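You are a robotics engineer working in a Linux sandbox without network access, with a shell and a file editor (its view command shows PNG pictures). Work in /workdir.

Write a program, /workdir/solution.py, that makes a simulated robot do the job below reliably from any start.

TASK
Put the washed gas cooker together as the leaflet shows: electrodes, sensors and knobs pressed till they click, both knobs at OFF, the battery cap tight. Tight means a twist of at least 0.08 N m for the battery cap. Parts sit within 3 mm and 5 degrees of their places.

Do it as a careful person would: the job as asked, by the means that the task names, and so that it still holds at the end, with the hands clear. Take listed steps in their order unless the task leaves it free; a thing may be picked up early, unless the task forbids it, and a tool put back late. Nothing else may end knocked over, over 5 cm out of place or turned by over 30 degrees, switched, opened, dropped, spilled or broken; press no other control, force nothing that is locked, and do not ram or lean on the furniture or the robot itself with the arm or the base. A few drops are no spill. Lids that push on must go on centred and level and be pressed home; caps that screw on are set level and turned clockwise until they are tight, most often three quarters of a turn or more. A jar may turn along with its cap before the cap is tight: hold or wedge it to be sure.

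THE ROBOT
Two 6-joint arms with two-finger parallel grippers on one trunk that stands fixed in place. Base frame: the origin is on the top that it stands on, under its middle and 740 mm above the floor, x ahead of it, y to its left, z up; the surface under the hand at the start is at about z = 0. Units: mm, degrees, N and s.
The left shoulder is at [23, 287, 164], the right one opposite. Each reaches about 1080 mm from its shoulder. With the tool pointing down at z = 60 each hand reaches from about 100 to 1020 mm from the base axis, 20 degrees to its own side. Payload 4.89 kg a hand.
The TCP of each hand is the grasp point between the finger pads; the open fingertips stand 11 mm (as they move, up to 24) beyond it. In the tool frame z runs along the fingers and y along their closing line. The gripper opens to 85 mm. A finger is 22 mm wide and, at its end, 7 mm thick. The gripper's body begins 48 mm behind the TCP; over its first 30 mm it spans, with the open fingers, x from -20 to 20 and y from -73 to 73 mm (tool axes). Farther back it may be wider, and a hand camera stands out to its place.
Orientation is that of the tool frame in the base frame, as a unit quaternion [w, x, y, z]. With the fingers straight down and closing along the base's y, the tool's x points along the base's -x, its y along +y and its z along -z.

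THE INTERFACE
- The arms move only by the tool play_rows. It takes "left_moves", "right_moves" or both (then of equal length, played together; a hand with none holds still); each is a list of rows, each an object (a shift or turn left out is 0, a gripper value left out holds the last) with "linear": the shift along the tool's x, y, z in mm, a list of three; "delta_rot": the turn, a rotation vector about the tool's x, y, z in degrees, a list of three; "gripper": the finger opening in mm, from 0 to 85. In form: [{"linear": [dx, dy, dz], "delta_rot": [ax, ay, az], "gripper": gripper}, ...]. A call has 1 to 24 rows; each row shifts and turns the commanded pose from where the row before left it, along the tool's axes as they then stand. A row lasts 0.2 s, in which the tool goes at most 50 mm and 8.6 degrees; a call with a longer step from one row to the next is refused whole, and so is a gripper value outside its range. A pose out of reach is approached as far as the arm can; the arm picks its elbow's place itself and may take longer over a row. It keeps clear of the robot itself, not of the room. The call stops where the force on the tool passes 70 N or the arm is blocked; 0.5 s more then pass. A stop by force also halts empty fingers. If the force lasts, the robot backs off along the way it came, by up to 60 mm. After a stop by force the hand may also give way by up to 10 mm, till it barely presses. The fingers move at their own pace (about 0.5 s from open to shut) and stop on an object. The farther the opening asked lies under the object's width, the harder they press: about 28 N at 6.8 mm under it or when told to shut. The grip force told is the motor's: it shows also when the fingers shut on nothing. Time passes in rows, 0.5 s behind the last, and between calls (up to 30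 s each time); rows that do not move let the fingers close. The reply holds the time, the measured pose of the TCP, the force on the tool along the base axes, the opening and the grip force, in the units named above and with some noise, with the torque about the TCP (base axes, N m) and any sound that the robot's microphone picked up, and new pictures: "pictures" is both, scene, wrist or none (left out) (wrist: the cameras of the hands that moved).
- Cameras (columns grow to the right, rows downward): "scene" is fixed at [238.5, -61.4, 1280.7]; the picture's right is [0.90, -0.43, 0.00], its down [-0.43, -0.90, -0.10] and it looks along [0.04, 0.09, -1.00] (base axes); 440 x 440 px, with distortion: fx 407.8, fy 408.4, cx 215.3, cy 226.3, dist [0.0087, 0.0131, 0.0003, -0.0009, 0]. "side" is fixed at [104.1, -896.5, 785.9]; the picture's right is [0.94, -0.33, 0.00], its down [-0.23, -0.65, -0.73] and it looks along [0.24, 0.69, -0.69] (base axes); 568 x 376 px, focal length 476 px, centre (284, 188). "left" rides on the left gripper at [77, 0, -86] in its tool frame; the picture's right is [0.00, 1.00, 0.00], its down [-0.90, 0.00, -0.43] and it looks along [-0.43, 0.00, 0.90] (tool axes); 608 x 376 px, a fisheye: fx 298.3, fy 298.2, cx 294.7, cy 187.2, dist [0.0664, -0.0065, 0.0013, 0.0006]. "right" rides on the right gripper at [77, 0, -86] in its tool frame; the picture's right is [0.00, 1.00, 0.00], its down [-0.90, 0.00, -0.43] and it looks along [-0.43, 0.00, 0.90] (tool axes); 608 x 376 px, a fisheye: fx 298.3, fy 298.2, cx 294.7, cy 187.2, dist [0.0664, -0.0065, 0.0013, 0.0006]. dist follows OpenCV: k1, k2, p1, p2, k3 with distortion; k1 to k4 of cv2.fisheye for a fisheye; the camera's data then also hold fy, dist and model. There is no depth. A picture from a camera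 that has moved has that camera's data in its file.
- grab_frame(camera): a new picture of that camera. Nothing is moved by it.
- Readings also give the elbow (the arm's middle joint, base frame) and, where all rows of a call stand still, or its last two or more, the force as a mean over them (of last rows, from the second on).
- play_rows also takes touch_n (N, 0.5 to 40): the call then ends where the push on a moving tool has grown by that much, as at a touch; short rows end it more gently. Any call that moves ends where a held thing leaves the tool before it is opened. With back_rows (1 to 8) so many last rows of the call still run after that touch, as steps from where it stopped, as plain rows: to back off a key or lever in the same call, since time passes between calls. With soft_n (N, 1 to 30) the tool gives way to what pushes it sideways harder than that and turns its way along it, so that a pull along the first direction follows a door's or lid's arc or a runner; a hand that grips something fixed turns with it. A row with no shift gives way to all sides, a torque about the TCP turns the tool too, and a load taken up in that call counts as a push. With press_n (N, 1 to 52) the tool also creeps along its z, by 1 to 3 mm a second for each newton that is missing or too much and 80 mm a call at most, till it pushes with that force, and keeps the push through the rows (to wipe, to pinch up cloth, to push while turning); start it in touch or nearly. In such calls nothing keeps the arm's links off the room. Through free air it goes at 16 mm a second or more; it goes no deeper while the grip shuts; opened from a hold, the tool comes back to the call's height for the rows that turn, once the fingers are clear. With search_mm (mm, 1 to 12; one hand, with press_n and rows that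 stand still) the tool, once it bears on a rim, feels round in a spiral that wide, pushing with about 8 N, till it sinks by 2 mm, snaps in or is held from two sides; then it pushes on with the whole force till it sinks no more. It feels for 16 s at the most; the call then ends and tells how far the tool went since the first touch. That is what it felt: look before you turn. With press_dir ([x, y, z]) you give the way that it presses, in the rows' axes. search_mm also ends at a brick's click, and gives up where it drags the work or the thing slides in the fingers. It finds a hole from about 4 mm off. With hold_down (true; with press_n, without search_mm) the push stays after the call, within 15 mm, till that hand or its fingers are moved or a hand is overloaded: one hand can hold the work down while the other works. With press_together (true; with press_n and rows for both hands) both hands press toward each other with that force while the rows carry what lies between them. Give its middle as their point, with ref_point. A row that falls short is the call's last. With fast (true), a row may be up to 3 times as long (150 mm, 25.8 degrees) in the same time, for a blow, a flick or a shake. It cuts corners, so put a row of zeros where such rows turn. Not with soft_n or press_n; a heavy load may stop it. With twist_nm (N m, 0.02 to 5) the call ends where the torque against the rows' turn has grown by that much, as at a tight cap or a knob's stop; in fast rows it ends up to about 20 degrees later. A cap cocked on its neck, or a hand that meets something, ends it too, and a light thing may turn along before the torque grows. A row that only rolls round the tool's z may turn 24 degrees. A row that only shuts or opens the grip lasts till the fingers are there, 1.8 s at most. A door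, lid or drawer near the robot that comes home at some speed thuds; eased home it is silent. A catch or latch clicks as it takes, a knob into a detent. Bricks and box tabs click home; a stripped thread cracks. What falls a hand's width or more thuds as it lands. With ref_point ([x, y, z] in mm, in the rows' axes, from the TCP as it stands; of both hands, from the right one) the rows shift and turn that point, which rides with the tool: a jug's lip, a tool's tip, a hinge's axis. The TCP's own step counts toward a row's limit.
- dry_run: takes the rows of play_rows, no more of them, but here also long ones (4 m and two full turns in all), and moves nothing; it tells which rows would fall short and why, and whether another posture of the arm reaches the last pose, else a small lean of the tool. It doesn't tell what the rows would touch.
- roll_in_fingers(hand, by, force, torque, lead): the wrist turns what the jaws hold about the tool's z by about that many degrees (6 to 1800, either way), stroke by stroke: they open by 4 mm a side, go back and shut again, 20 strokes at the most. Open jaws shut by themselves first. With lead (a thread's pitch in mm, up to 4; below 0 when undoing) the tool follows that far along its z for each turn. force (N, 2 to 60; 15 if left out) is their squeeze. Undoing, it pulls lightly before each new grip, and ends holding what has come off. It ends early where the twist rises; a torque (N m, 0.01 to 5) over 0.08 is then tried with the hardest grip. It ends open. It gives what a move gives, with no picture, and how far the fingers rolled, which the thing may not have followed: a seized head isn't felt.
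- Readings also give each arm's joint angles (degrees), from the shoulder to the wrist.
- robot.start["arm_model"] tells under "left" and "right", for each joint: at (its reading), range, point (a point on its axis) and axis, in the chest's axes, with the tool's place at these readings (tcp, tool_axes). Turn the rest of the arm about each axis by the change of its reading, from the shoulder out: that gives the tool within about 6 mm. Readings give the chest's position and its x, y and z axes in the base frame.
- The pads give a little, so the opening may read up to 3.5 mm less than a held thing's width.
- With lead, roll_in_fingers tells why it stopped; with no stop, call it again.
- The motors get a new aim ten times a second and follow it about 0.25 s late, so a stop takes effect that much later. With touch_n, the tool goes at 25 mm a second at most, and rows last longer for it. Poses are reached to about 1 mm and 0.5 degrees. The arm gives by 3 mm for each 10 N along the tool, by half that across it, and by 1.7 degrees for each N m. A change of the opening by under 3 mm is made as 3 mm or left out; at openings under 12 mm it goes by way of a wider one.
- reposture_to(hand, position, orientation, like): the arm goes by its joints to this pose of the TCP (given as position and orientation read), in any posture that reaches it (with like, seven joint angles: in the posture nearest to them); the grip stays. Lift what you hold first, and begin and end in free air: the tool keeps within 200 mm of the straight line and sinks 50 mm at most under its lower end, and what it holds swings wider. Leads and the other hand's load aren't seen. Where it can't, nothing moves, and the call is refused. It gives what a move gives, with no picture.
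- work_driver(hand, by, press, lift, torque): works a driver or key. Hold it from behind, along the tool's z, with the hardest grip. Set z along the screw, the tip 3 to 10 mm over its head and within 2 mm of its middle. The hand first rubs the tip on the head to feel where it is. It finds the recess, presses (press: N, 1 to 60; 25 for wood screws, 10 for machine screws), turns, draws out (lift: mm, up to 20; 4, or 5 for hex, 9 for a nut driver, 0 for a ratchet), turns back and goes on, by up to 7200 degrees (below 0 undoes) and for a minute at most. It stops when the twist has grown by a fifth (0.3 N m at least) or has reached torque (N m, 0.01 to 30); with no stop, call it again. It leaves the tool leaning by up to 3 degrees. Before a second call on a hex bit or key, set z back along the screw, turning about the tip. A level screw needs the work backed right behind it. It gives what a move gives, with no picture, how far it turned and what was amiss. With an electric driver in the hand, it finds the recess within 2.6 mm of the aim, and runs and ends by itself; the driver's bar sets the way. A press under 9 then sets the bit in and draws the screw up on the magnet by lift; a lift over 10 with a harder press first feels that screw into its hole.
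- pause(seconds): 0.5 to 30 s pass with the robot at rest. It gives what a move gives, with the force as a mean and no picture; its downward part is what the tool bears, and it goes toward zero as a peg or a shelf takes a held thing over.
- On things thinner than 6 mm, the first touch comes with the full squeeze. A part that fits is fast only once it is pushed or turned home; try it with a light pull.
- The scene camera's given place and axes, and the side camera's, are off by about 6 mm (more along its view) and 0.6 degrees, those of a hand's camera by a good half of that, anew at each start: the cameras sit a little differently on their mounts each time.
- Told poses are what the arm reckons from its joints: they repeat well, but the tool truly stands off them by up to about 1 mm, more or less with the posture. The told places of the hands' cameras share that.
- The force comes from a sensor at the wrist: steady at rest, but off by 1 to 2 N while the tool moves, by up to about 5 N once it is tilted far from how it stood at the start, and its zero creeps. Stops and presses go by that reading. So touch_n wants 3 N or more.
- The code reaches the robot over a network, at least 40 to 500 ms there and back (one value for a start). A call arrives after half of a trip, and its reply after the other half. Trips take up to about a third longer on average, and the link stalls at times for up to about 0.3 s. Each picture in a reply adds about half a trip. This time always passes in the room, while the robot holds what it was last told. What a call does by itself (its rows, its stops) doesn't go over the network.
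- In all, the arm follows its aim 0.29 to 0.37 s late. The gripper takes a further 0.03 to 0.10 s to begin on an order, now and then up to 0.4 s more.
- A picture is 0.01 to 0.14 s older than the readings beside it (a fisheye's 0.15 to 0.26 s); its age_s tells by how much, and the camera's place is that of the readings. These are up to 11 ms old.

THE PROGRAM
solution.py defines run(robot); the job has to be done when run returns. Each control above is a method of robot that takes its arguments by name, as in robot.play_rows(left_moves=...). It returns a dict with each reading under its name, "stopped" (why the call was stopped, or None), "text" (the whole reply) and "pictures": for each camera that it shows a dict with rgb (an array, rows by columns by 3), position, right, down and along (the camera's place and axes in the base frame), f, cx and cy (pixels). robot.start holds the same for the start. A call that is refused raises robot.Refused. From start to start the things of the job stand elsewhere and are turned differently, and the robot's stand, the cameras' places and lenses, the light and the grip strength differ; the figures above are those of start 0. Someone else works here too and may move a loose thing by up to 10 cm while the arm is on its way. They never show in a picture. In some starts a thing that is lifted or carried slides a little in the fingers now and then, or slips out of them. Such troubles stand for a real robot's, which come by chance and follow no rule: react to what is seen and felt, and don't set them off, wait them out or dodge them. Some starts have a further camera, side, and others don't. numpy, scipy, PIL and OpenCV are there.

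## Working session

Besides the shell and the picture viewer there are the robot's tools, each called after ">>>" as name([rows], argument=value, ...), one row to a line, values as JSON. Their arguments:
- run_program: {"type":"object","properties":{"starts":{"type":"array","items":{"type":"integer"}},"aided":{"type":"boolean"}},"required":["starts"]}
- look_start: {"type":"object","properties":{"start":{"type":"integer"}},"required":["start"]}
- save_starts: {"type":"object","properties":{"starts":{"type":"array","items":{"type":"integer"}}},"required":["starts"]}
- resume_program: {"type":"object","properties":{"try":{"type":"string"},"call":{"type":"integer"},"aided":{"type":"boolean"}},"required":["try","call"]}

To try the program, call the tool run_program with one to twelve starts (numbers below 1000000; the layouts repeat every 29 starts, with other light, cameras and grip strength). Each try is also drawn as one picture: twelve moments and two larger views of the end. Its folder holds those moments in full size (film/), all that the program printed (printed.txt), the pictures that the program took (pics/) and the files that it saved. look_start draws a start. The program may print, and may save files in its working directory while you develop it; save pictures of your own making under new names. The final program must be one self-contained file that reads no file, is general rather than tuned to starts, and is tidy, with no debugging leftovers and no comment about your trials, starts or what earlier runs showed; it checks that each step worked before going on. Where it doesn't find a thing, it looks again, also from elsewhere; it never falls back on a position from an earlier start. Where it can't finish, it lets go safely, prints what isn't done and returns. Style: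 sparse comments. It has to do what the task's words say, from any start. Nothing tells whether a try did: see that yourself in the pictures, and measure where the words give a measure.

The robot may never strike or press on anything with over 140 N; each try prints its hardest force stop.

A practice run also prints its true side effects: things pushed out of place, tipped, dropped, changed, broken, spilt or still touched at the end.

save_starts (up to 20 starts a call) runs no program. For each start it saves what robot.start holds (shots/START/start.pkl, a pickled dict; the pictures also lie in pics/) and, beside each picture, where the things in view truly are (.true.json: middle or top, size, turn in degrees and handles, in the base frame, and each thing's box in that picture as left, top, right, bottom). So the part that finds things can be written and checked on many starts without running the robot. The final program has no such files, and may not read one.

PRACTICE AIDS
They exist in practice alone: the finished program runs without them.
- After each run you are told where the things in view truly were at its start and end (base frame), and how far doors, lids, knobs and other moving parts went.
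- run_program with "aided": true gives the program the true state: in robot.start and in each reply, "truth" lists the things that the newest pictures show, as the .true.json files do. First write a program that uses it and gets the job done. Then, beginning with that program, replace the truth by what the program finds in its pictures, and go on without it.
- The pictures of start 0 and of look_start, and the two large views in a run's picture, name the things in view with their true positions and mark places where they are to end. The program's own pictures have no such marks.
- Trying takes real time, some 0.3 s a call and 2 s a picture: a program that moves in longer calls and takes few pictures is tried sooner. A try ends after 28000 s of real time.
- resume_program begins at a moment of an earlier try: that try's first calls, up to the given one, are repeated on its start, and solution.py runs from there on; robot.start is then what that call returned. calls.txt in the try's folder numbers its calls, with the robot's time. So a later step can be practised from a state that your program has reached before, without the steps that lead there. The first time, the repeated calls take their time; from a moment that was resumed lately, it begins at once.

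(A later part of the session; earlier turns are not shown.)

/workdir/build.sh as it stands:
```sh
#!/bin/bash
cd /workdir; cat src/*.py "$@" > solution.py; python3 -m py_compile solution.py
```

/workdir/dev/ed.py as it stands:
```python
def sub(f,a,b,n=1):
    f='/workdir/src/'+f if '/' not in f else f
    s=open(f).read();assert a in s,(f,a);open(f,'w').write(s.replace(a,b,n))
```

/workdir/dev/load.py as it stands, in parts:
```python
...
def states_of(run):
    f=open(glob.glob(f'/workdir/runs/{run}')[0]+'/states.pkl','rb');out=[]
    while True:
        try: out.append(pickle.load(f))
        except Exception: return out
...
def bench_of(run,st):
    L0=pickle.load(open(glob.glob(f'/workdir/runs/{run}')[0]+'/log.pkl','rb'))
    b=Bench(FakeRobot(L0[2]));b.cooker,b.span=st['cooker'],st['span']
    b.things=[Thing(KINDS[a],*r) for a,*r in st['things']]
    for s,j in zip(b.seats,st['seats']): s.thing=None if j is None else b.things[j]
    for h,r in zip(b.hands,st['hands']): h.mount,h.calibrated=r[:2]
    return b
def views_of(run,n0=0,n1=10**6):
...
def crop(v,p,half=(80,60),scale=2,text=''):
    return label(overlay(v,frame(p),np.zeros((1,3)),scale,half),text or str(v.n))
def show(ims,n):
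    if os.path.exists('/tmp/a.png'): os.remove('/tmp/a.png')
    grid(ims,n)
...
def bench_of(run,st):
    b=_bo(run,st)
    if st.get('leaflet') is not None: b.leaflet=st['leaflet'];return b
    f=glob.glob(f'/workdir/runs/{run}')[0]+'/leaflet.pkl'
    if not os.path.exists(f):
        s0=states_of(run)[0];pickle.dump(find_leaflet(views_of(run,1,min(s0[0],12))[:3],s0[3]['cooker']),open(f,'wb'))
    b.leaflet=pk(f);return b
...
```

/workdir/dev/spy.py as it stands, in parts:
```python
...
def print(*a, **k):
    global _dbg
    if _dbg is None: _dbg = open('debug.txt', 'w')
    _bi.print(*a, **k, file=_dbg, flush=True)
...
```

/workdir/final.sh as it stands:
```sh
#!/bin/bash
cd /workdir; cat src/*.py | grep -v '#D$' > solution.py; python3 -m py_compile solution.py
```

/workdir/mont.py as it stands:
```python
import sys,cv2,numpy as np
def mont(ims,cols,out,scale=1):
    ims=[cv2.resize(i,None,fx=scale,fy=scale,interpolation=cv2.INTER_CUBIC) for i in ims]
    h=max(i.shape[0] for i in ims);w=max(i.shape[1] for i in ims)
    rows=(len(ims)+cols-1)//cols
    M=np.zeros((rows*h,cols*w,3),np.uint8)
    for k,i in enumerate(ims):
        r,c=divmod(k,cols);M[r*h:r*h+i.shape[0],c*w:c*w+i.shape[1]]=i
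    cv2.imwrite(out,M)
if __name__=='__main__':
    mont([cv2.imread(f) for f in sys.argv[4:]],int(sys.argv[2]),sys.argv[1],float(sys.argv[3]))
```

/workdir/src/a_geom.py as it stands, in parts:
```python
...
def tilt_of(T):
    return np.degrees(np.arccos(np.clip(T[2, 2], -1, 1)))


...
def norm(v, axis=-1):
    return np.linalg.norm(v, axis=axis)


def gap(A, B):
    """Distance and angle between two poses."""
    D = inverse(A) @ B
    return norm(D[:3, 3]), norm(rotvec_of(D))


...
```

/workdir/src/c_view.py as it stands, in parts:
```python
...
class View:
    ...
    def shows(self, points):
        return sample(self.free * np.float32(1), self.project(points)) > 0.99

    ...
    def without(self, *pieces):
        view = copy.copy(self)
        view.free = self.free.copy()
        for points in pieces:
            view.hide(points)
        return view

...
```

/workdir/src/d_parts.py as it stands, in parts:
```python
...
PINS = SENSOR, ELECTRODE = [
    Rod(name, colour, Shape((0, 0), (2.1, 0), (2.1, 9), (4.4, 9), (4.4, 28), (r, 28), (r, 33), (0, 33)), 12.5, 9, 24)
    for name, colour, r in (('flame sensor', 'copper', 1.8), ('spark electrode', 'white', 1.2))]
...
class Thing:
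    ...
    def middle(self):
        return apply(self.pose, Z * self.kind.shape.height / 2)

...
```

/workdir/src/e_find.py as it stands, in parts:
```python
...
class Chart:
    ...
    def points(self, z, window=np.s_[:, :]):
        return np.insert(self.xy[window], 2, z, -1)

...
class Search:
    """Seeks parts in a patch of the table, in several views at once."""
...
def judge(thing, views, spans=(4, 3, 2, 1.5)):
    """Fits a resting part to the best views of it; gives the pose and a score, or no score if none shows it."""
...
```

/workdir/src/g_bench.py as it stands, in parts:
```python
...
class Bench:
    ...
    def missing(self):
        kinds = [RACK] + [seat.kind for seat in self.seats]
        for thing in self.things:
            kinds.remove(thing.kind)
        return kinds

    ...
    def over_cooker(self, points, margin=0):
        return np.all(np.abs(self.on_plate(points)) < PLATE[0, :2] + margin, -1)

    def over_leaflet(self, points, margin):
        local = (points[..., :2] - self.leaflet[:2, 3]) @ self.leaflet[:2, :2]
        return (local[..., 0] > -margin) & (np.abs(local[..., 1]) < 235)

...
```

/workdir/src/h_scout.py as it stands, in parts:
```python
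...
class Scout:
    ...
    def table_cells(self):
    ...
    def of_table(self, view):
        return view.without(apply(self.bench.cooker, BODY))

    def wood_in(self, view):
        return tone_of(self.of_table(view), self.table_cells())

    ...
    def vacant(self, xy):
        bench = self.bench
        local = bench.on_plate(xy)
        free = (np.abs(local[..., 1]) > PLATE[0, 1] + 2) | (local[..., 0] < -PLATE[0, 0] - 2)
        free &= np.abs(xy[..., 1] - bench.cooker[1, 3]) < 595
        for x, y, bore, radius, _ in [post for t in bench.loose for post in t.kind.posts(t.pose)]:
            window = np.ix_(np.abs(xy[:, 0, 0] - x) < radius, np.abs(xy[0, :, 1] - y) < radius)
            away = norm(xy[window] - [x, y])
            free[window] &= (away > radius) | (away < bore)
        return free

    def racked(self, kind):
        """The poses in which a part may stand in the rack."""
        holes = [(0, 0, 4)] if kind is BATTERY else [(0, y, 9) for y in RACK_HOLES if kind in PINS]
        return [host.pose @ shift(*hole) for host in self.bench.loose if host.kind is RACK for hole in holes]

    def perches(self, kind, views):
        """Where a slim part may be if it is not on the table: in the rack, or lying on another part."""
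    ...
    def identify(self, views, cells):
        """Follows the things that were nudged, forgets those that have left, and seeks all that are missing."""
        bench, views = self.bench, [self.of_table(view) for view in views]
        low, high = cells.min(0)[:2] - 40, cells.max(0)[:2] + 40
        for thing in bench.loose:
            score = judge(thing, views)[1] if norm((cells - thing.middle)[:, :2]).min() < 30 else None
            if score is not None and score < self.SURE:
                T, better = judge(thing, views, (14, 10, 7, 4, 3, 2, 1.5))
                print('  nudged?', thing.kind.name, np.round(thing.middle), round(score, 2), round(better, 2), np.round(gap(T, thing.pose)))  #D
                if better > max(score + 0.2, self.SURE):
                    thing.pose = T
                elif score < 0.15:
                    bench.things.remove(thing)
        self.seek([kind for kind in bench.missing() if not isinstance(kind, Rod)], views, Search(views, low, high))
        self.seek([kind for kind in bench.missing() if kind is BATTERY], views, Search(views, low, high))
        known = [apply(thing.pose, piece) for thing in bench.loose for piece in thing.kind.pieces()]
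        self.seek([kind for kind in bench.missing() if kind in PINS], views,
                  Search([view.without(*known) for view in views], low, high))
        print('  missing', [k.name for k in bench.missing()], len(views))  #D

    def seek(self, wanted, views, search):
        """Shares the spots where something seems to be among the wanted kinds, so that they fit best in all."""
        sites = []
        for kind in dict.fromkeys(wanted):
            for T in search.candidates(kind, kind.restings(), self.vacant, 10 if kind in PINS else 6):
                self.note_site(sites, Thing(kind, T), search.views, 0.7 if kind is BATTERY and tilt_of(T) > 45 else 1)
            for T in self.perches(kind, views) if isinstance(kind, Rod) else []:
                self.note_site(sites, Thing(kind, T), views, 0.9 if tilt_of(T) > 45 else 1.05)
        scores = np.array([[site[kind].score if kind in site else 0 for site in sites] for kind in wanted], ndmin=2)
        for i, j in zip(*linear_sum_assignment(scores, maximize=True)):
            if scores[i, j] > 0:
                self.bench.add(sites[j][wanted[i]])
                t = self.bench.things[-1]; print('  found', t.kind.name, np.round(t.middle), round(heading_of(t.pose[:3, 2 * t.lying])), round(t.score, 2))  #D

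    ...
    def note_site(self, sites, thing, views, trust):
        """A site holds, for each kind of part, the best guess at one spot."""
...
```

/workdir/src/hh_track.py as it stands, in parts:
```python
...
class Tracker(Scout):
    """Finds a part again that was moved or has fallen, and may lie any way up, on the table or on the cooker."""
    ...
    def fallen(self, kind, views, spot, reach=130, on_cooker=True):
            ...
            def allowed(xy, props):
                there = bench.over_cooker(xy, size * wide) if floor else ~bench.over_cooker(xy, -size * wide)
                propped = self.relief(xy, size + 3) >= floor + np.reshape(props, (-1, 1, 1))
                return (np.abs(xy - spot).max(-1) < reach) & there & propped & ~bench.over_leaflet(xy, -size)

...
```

```bash
cd /workdir && cat > dev/t82.py <<'E'
import sys; sys.path.insert(0,'/workdir/dev')
from load import *
np.set_printoptions(suppress=True,linewidth=200,precision=2)
run='027_start211'
S=states_of(run);st=[s for s in S if s[0]==232][0][3]
b=bench_of(run,st);s=Tracker(b)
el=[t for t in b.loose if t.kind is ELECTRODE][0];b.things.remove(el)
V=views_of(run,1,240);ims=[]
for v in V:
    if v.shows(el.middle[None])[0] and norm(v.eye-el.middle)<400 and (v.n<31 or v.n>124):
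        vt=s.of_table(v);vt.wood=s.wood_in(v);T,sc=judge(el,[vt]);
        sites=[]
        for T in s.perches(ELECTRODE,[vt]): s.note_site(sites,Thing(ELECTRODE,T),[vt],.9)
        print(v.n,round(norm(v.eye-el.middle)),sc and round(sc,2),np.round(judge.last[1],2),[(t.middle.round(),round(t.score,2)) for x in sites for t in x.values()])
        ims.append(crop(v,el.middle,(40,30),3,f'{v.n} {sc and round(sc,2)}'))
show(ims,5)
E
timeout 500 python3 dev/t82.py
```

```text
7 349 0.67 0.31 [(array([126., 124.,  12.]), np.float64(0.61)), (array([133., 106.,  13.]), np.float64(0.32))]
12 346 0.7 0.37 [(array([127., 120.,  12.]), np.float64(0.64)), (array([128., 108.,  12.]), np.float64(0.3))]
17 324 0.73 0.11 [(array([127., 121.,  12.]), np.float64(0.61))]
128 277 0.66 0.34 [(array([197., 361.,  24.]), np.float64(0.34)), (array([180., 360.,  24.]), np.float64(0.38)), (array([127., 121.,  12.]), np.float64(0.59)), (array([ 227., -175.,   12.]), np.float64(0.36)), (array([ 216., -174.,   13.]), np.float64(0.31))]
135 286 0.68 0.26 [(array([128., 121.,  12.]), np.float64(0.62)), (array([135., 113.,  13.]), np.float64(0.39))]
147 300 0.55 0.31 [(array([132., 113.,  13.]), np.float64(0.39))]
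149 331 0.61 0.24 [(array([119., 118.,  13.]), np.float64(0.42)), (array([131., 102.,  13.]), np.float64(0.43))]
201 354 0.56 0.29 [(array([216., 362.,  24.]), np.float64(0.42)), (array([127., 121.,  12.]), np.float64(0.46))]
205 380 0.66 0.25 [(array([ 186., -417.,   25.]), np.float64(0.51)), (array([ 175., -421.,   25.]), np.float64(0.43)), (array([129., 120.,  12.]), np.float64(0.49)), (array([134., 107.,  12.]), np.float64(0.38))]
207 281 0.76 0.12 [(array([126., 122.,  12.]), np.float64(0.5))]
215 302 0.69 0.38 [(array([128., 121.,  12.]), np.float64(0.62)), (array([128., 106.,  13.]), np.float64(0.35)), (array([ 233., -163.,   13.]), np.float64(0.47))]
230 283 0.6 0.33 [(array([194., 354.,  24.]), np.float64(0.45)), (array([179., 362.,  24.]), np.float64(0.4)), (array([124., 128.,  13.]), np.float64(0.34)), (array([ 232., -165.,   13.]), np.float64(0.34)), (array([ 216., -173.,   13.]), np.float64(0.4))]
233 147 0.5 0.34 [(array([128., 121.,  13.]), np.float64(0.46)), (array([113., 102.,  13.]), np.float64(0.31))]
```

View /tmp/a.png

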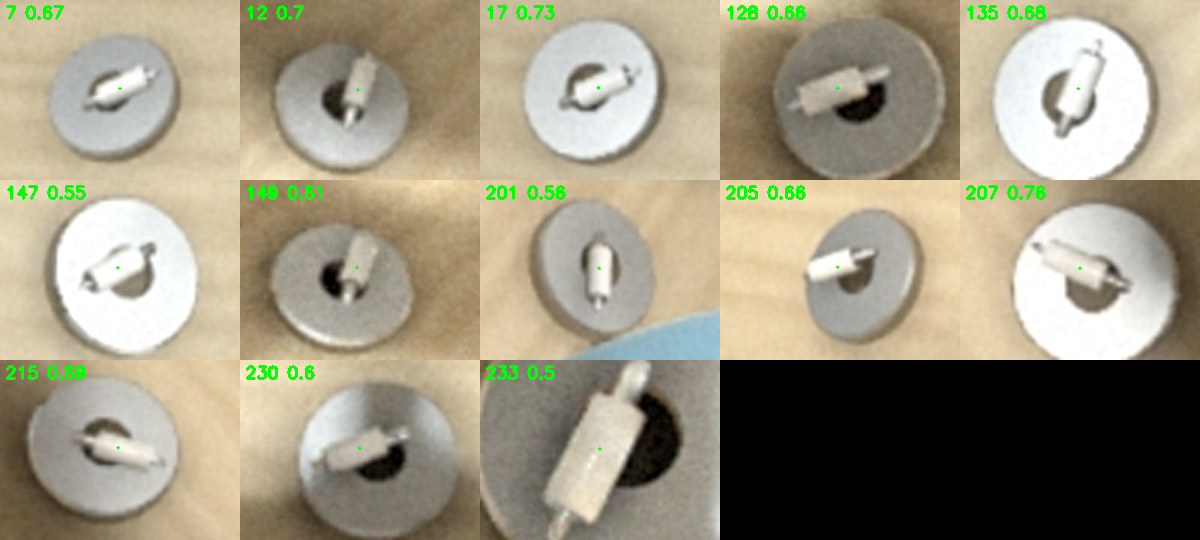

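```bash
cd /workdir && cat > dev/t83.py <<'E'
import sys; sys.path.insert(0,'/workdir/dev')
from load import *
np.set_printoptions(suppress=True,linewidth=200,precision=2)
for d in sys.argv[1:]:
    run=os.path.basename(d)
    n,_,_,st=states_of(run)[0]
    b=bench_of(run,st);s=Tracker(b)
    b.things=[t for t in b.things if t.kind not in PINS]
    V=views_of(run,1,n);V=[v for v in V]
    vt=[s.of_table(v) for v in V]
    out=[]
    for wood in (0,1):
        if wood:
            for v in vt: v.wood=s.wood_in(v)
        for k in PINS:
            sites=[];s.FOUND=.2
            for T in s.perches(k,vt):
                if tilt_of(T)>45: s.note_site(sites,Thing(k,T),vt,1)
            out.append(f'{wood}{k.name[:2]} '+' '.join(f'{t.middle.round()}{t.score:.2f}' for t in sorted((t for x in sites for t in x.values()),key=lambda t:-t.score)[:2]))
    print(run,' | '.join(out),flush=True)
E
(timeout 550 python3 dev/t83.py runs/027_start20[0-5] > /tmp/o1 &  timeout 550 python3 dev/t83.py runs/027_start20[6-9] runs/027_start21? > /tmp/o2; wait); cat /tmp/o1 /tmp/o2
```

```text
027_start200 0fl [ 16. 285.  24.]0.28 [181. 420.  13.]0.25 | 0sp [ 184. -383.   25.]0.39 [ 198. -390.   25.]0.33 | 1fl [ 16. 285.  24.]0.28 [181. 420.  13.]0.25 | 1sp [ 184. -383.   25.]0.43 [ 198. -390.   25.]0.34
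027_start201 0fl [ 51. 243.  24.]0.39 [ 48. 231.  24.]0.23 | 0sp [ 131. -276.   25.]0.34 [129. 533.  12.]0.33 | 1fl [ 51. 243.  24.]0.39 [ 48. 231.  24.]0.23 | 1sp [115. 531.  13.]0.35 [ 131. -276.   25.]0.35
027_start202 0fl [ 236. -139.   22.]0.33 [ 269. -464.   25.]0.26 | 0sp [ 193. -399.   12.]0.37 [121. 270.  24.]0.28 | 1fl [ 236. -139.   22.]0.33 [ 269. -464.   25.]0.26 | 1sp [ 269. -478.   25.]0.40 [ 270. -463.   25.]0.38
027_start203 0fl [ 187. -415.   16.]0.24 [313. 470.  24.]0.24 | 0sp [ 289. -480.   25.]0.40 [ 276. -490.   25.]0.34 | 1fl [ 187. -415.   16.]0.25 [313. 470.  24.]0.24 | 1sp [ 289. -480.   25.]0.43 [ 276. -490.   25.]0.37
027_start204 0fl [  28. -137.   13.]0.21 | 0sp [ 170. -381.   25.]0.30 [235. 493.  18.]0.23 | 1fl [  28. -137.   13.]0.21 | 1sp [ 170. -381.   25.]0.34 [ 180. -370.   25.]0.33
027_start205 0fl [139. 148.  13.]0.24 [351. 683.  16.]0.20 | 0sp [ 409. -375.   25.]0.28 | 1fl [139. 148.  13.]0.24 [351. 683.  16.]0.21 | 1sp [ 405. -377.   25.]0.40 [138. 148.  13.]0.31
027_start206 0fl [  65. -270.   16.]0.26 [ 365. -421.   12.]0.22 | 0sp [ 246. -309.   25.]0.38 [ 94. 293.  24.]0.27 | 1fl [  65. -270.   16.]0.26 [ 365. -421.   12.]0.22 | 1sp [ 246. -309.   25.]0.41 [ 351. -428.   13.]0.34
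027_start207 0fl [ 190. -443.   16.]0.27 [ 388. -496.   25.]0.24 | 0sp [ 396. -497.   25.]0.38 [ 379. -494.   25.]0.33 | 1fl [ 190. -443.   16.]0.27 [ 388. -496.   25.]0.24 | 1sp [ 396. -497.   25.]0.41 [ 379. -494.   25.]0.37
027_start208 0fl [ 243. -460.   25.]0.25 [  49. -246.   16.]0.20 | 0sp [ 239. -447.   25.]0.38 [408. 558.  24.]0.31 | 1fl [ 243. -460.   25.]0.25 [247. 136.  22.]0.21 | 1sp [ 239. -447.   25.]0.40 [147. 606.  13.]0.33
027_start209 0fl [157. 314.  24.]0.28 | 0sp [ 409. -675.   25.]0.38 [161. 298.  24.]0.33 | 1fl [157. 314.  24.]0.28 [ 244. -118.   22.]0.23 | 1sp [ 409. -675.   25.]0.41 [ 425. -672.   25.]0.36
027_start210 0fl [ 205. -279.   25.]0.27 [429. 437.  24.]0.22 | 0sp [ 220. -289.   25.]0.31 [433. 453.  24.]0.31 | 1fl [ 205. -279.   25.]0.27 [429. 437.  24.]0.22 | 1sp [ 220. -289.   25.]0.33 [433. 453.  24.]0.31
027_start211 0fl [128. 121.  13.]0.32 [ 350. -435.   16.]0.25 | 0sp [128. 104.  13.]0.33 [207. 380.  24.]0.32 | 1fl [128. 121.  13.]0.32 [ 350. -435.   16.]0.25 | 1sp [128. 121.  13.]0.71 [128. 104.  13.]0.37
```

```bash
cd /workdir && python3 - <<'E'
import sys; sys.path.insert(0,'dev')
from ed import sub
sub('src/h_scout.py','''        self.seek([kind for kind in bench.missing() if kind in PINS], views,
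                  Search([view.without(*known) for view in views], low, high))
''','''        between_parts = Search([view.without(*known) for view in views], low, high)
        for view in views:
            view.wood = self.wood_in(view)  # a pin on another part has no wood round it to compare its colour with
        self.seek([kind for kind in bench.missing() if kind in PINS], views, between_parts)
''')
sub('src/h_scout.py','''views, 0.9 if tilt_of(T) > 45 else 1.05)''','''views, 0.7 if tilt_of(T) > 45 else 1.05)''')
sub('src/h_scout.py','''        free &= np.abs(xy[..., 1] - bench.cooker[1, 3]) < 595
''','''        free &= bench.within_reach(xy)
''')
sub('src/g_bench.py','''    def over_leaflet(self, points, margin):''','''    def clear_of_walls(self, points):
        x, y = np.moveaxis(points[..., :2] - self.cooker[:2, 3], -1, 0)
        return (x < 330) & (np.abs(y) < 595)

    def over_leaflet(self, points, margin):''')
sub('src/h_scout.py','bench.within_reach(xy)','bench.clear_of_walls(xy)')
sub('src/hh_track.py','''                there = bench.over_cooker(xy, size * wide) if floor else ~bench.over_cooker(xy, -size * wide)
''','''                there = bench.over_cooker(xy, size * wide) if floor else ~bench.over_cooker(xy, -size * wide)
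                there &= xy[..., 0] < bench.cooker[0, 3] + 360
''')
E
cat > dev/t84.py <<'E'
import sys; sys.path.insert(0,'/workdir/dev')
from load import *
import builtins
np.set_printoptions(suppress=True,linewidth=200,precision=2)
for d in sys.argv[1:]:
    run=os.path.basename(d)
    n,_,_,st=states_of(run)[0]
    b=bench_of(run,st);s=Tracker(b)
    old=[t for t in b.things if t.kind in PINS]
    b.things=[t for t in b.things if t.kind not in PINS]
    V=views_of(run,1,n)
    p=builtins.print;builtins.print=lambda *a,**k:None
    s.identify(V,s.table_cells())
    builtins.print=p
    new=[t for t in b.things if t.kind in PINS]
    vt=[s.of_table(v) for v in V]
    for v in vt: v.wood=s.wood_in(v)
    fr=max(judge(Thing(k,T),vt)[1] or 0 for k in PINS for T in s.racked(k) if not any(norm(T[:2,3]-t.middle[:2])<5 for t in new))
    print(run,len(new),[f'{t.score:.2f}'+('' if any(o.kind is t.kind and gap(o.pose,t.pose)[0]<3 for o in old) else f'NEW{t.middle.round()}') for t in new],'false racked',round(fr,2),flush=True)
E
(timeout 550 python3 dev/t84.py runs/027_start20[0-5] > /tmp/o1 2>&1 &  timeout 550 python3 dev/t84.py runs/027_start20[6-9] runs/027_start21? > /tmp/o2 2>&1; wait); cat /tmp/o1 /tmp/o2; grep -h "found.*\(sensor\|electrode\)" runs/02[2-7]_*/debug.txt | awk '{z=$(NF-2); gsub(/[].]/,"",z); if (z+0>8 && z+0<25) print}' | sort | uniq -c | head -30
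```

```text
027_start200 4 ['0.69', '0.51', '0.66', '0.42'] false racked 0.14
027_start201 4 ['0.75', '0.60', '0.65', '0.67'] false racked 0.12
027_start202 4 ['0.59', '0.40', '0.67', '0.71'] false racked 0.12
027_start203 4 ['0.64', '0.63', '0.64', '0.62'] false racked 0.12
027_start204 4 ['0.58', '0.48', '0.60', '0.56'] false racked 0.1
027_start205 4 ['0.62', '0.65', '0.73', '0.63'] false racked 0.18
027_start206 4 ['0.77', '0.60', '0.73', '0.57'] false racked 0.16
027_start207 4 ['0.66', '0.65', '0.69', '0.59'] false racked 0.12
027_start208 4 ['0.72', '0.55', '0.72', '0.59'] false racked 0.11
027_start209 4 ['0.59', '0.64', '0.66', '0.60'] false racked 0.16
027_start210 4 ['0.67', '0.64', '0.55', '0.53'] false racked 0.14
027_start211 4 ['0.76', '0.69', '0.50NEW[128. 121.  13.]', '0.70'] false racked 0.17
      1   found spark electrode [127. 121.  12.] 110 0.32
      1   found spark electrode [128. 121.  12.] 112 0.33
      1   found spark electrode [128. 121.  12.] 112 0.34
      1   found spark electrode [149. 143.  13.] -24 0.57
```

```bash
cd /workdir && for d in runs/027_*; do echo "$d snaps $(grep -c "'snap'" $d/debug.txt) knobs $(awk '/^== /{s=$2} /^  seated/&&(s==17||s==18){gsub(/[][]/," ");printf "%s(%s) ",$7,$4} /^  off by/&&(s==17||s==18){printf "off%s ",$3}' $d/debug.txt) cap $(awk '/^  rolled/{printf "%s ",$3}' $d/debug.txt) $(grep '^  rolled' $d/debug.txt | tail -1 | cut -c1-60)"; done; head -20 runs/027_start205/calls.txt; ls runs/027_start205/film
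```

```text
runs/027_start200 snaps 6 knobs off0.6 0.1(1.6) off-2.1 0.1(2.9)  cap 720.0 359.0 1.0    rolled 93.7 1.0 the twist at the wrist rose to the torque 
runs/027_start201 snaps 6 knobs off-0.2 0.1(1.5) off0.9 -0.3(1.5)  cap 720.0 359.0 1.0    rolled 94.3 1.0 the twist at the wrist rose to the torque 
runs/027_start202 snaps 6 knobs off-0.7 -0.7(0.9) off0.0 -0.1(1.8)  cap 720.0 360.0 1.0    rolled 91.3 1.0 the twist at the wrist rose to the torque 
runs/027_start203 snaps 6 knobs off0.4 -0.2(0.1) off1.3 0.5(0.1)  cap 720.0 362.0 1.0    rolled 93.0 1.0 the twist at the wrist rose to the torque 
runs/027_start204 snaps 6 knobs off0.1 0.1(0.8) off-0.1 0.4(1.7)  cap 720.0 355.0 6.0    rolled 93.5 6.0 the twist at the wrist rose to the torque 
runs/027_start205 snaps 6 knobs off0.8 0.8(1.4) off-2.3 -1.9(1.7)  cap 720.0 351.0 0.0    rolled 94.5 0.0 the twist at the wrist rose to the torque 
runs/027_start206 snaps 6 knobs off-1.9 -1.8(0.7) off-0.0 0.4(1.1)  cap 720.0 347.0 14.0    rolled 93.6 14.0 the twist at the wrist rose to the torque
runs/027_start207 snaps 6 knobs off0.3 0.1(2.4) off-0.1 -0.4(-0.1)  cap 720.0 348.0 1.0    rolled 94.2 1.0 the twist at the wrist rose to the torque 
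runs/027_start208 snaps 6 knobs off-0.4 -1.5(1.4) off0.0 -0.3(1.7)  cap 720.0 349.0 0.0    rolled 93.8 0.0 the twist at the wrist rose to the torque 
runs/027_start209 snaps 6 knobs off-0.8 -0.7(0.8) off0.0 0.(1.8)  cap 720.0 356.0 0.0    rolled 94.2 0.0 the twist at the wrist rose to the torque 
runs/027_start210 snaps 6 knobs off0.1 -0.3(0.7) off-0.3 -0.4(1.4)  cap 720.0 379.0 6.0    rolled 93.3 6.0 the twist at the wrist rose to the torque 
runs/027_start211 snaps 6 knobs off0.3 -0.2(1.5) off-0.6 0.5(2.3)  cap 720.0 364.0 5.0    rolled 95.3 5.0 the twist at the wrist rose to the torque 
1 4.6 s play_rows
2 8.8 s play_rows
3 13.0 s play_rows
4 17.2 s play_rows
5 23.4 s play_rows
6 29.3 s play_rows
7 30.4 s play_rows
8 34.9 s play_rows
9 39.8 s play_rows
10 45.8 s play_rows
11 49.5 s play_rows
12 53.5 s play_rows
13 59.5 s play_rows
14 61.1 s play_rows
15 65.4 s play_rows
16 70.1 s play_rows
17 75.2 s play_rows
18 79.7 s play_rows
19 86.1 s play_rows
20 89.4 s play_rows
00_0s.png
01_46s.png
02_75s.png
03_123s.png
04_185s.png
05_269s.png
06_338s.png
07_481s.png
08_596s.png
09_818s.png
10_956s.png
11_1136s.png
```

```bash
cd /workdir && ./final.sh && awk 'length>120{print FNR": "length}' solution.py; ./build.sh dev/spy.py
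```

```text
(no output)
```

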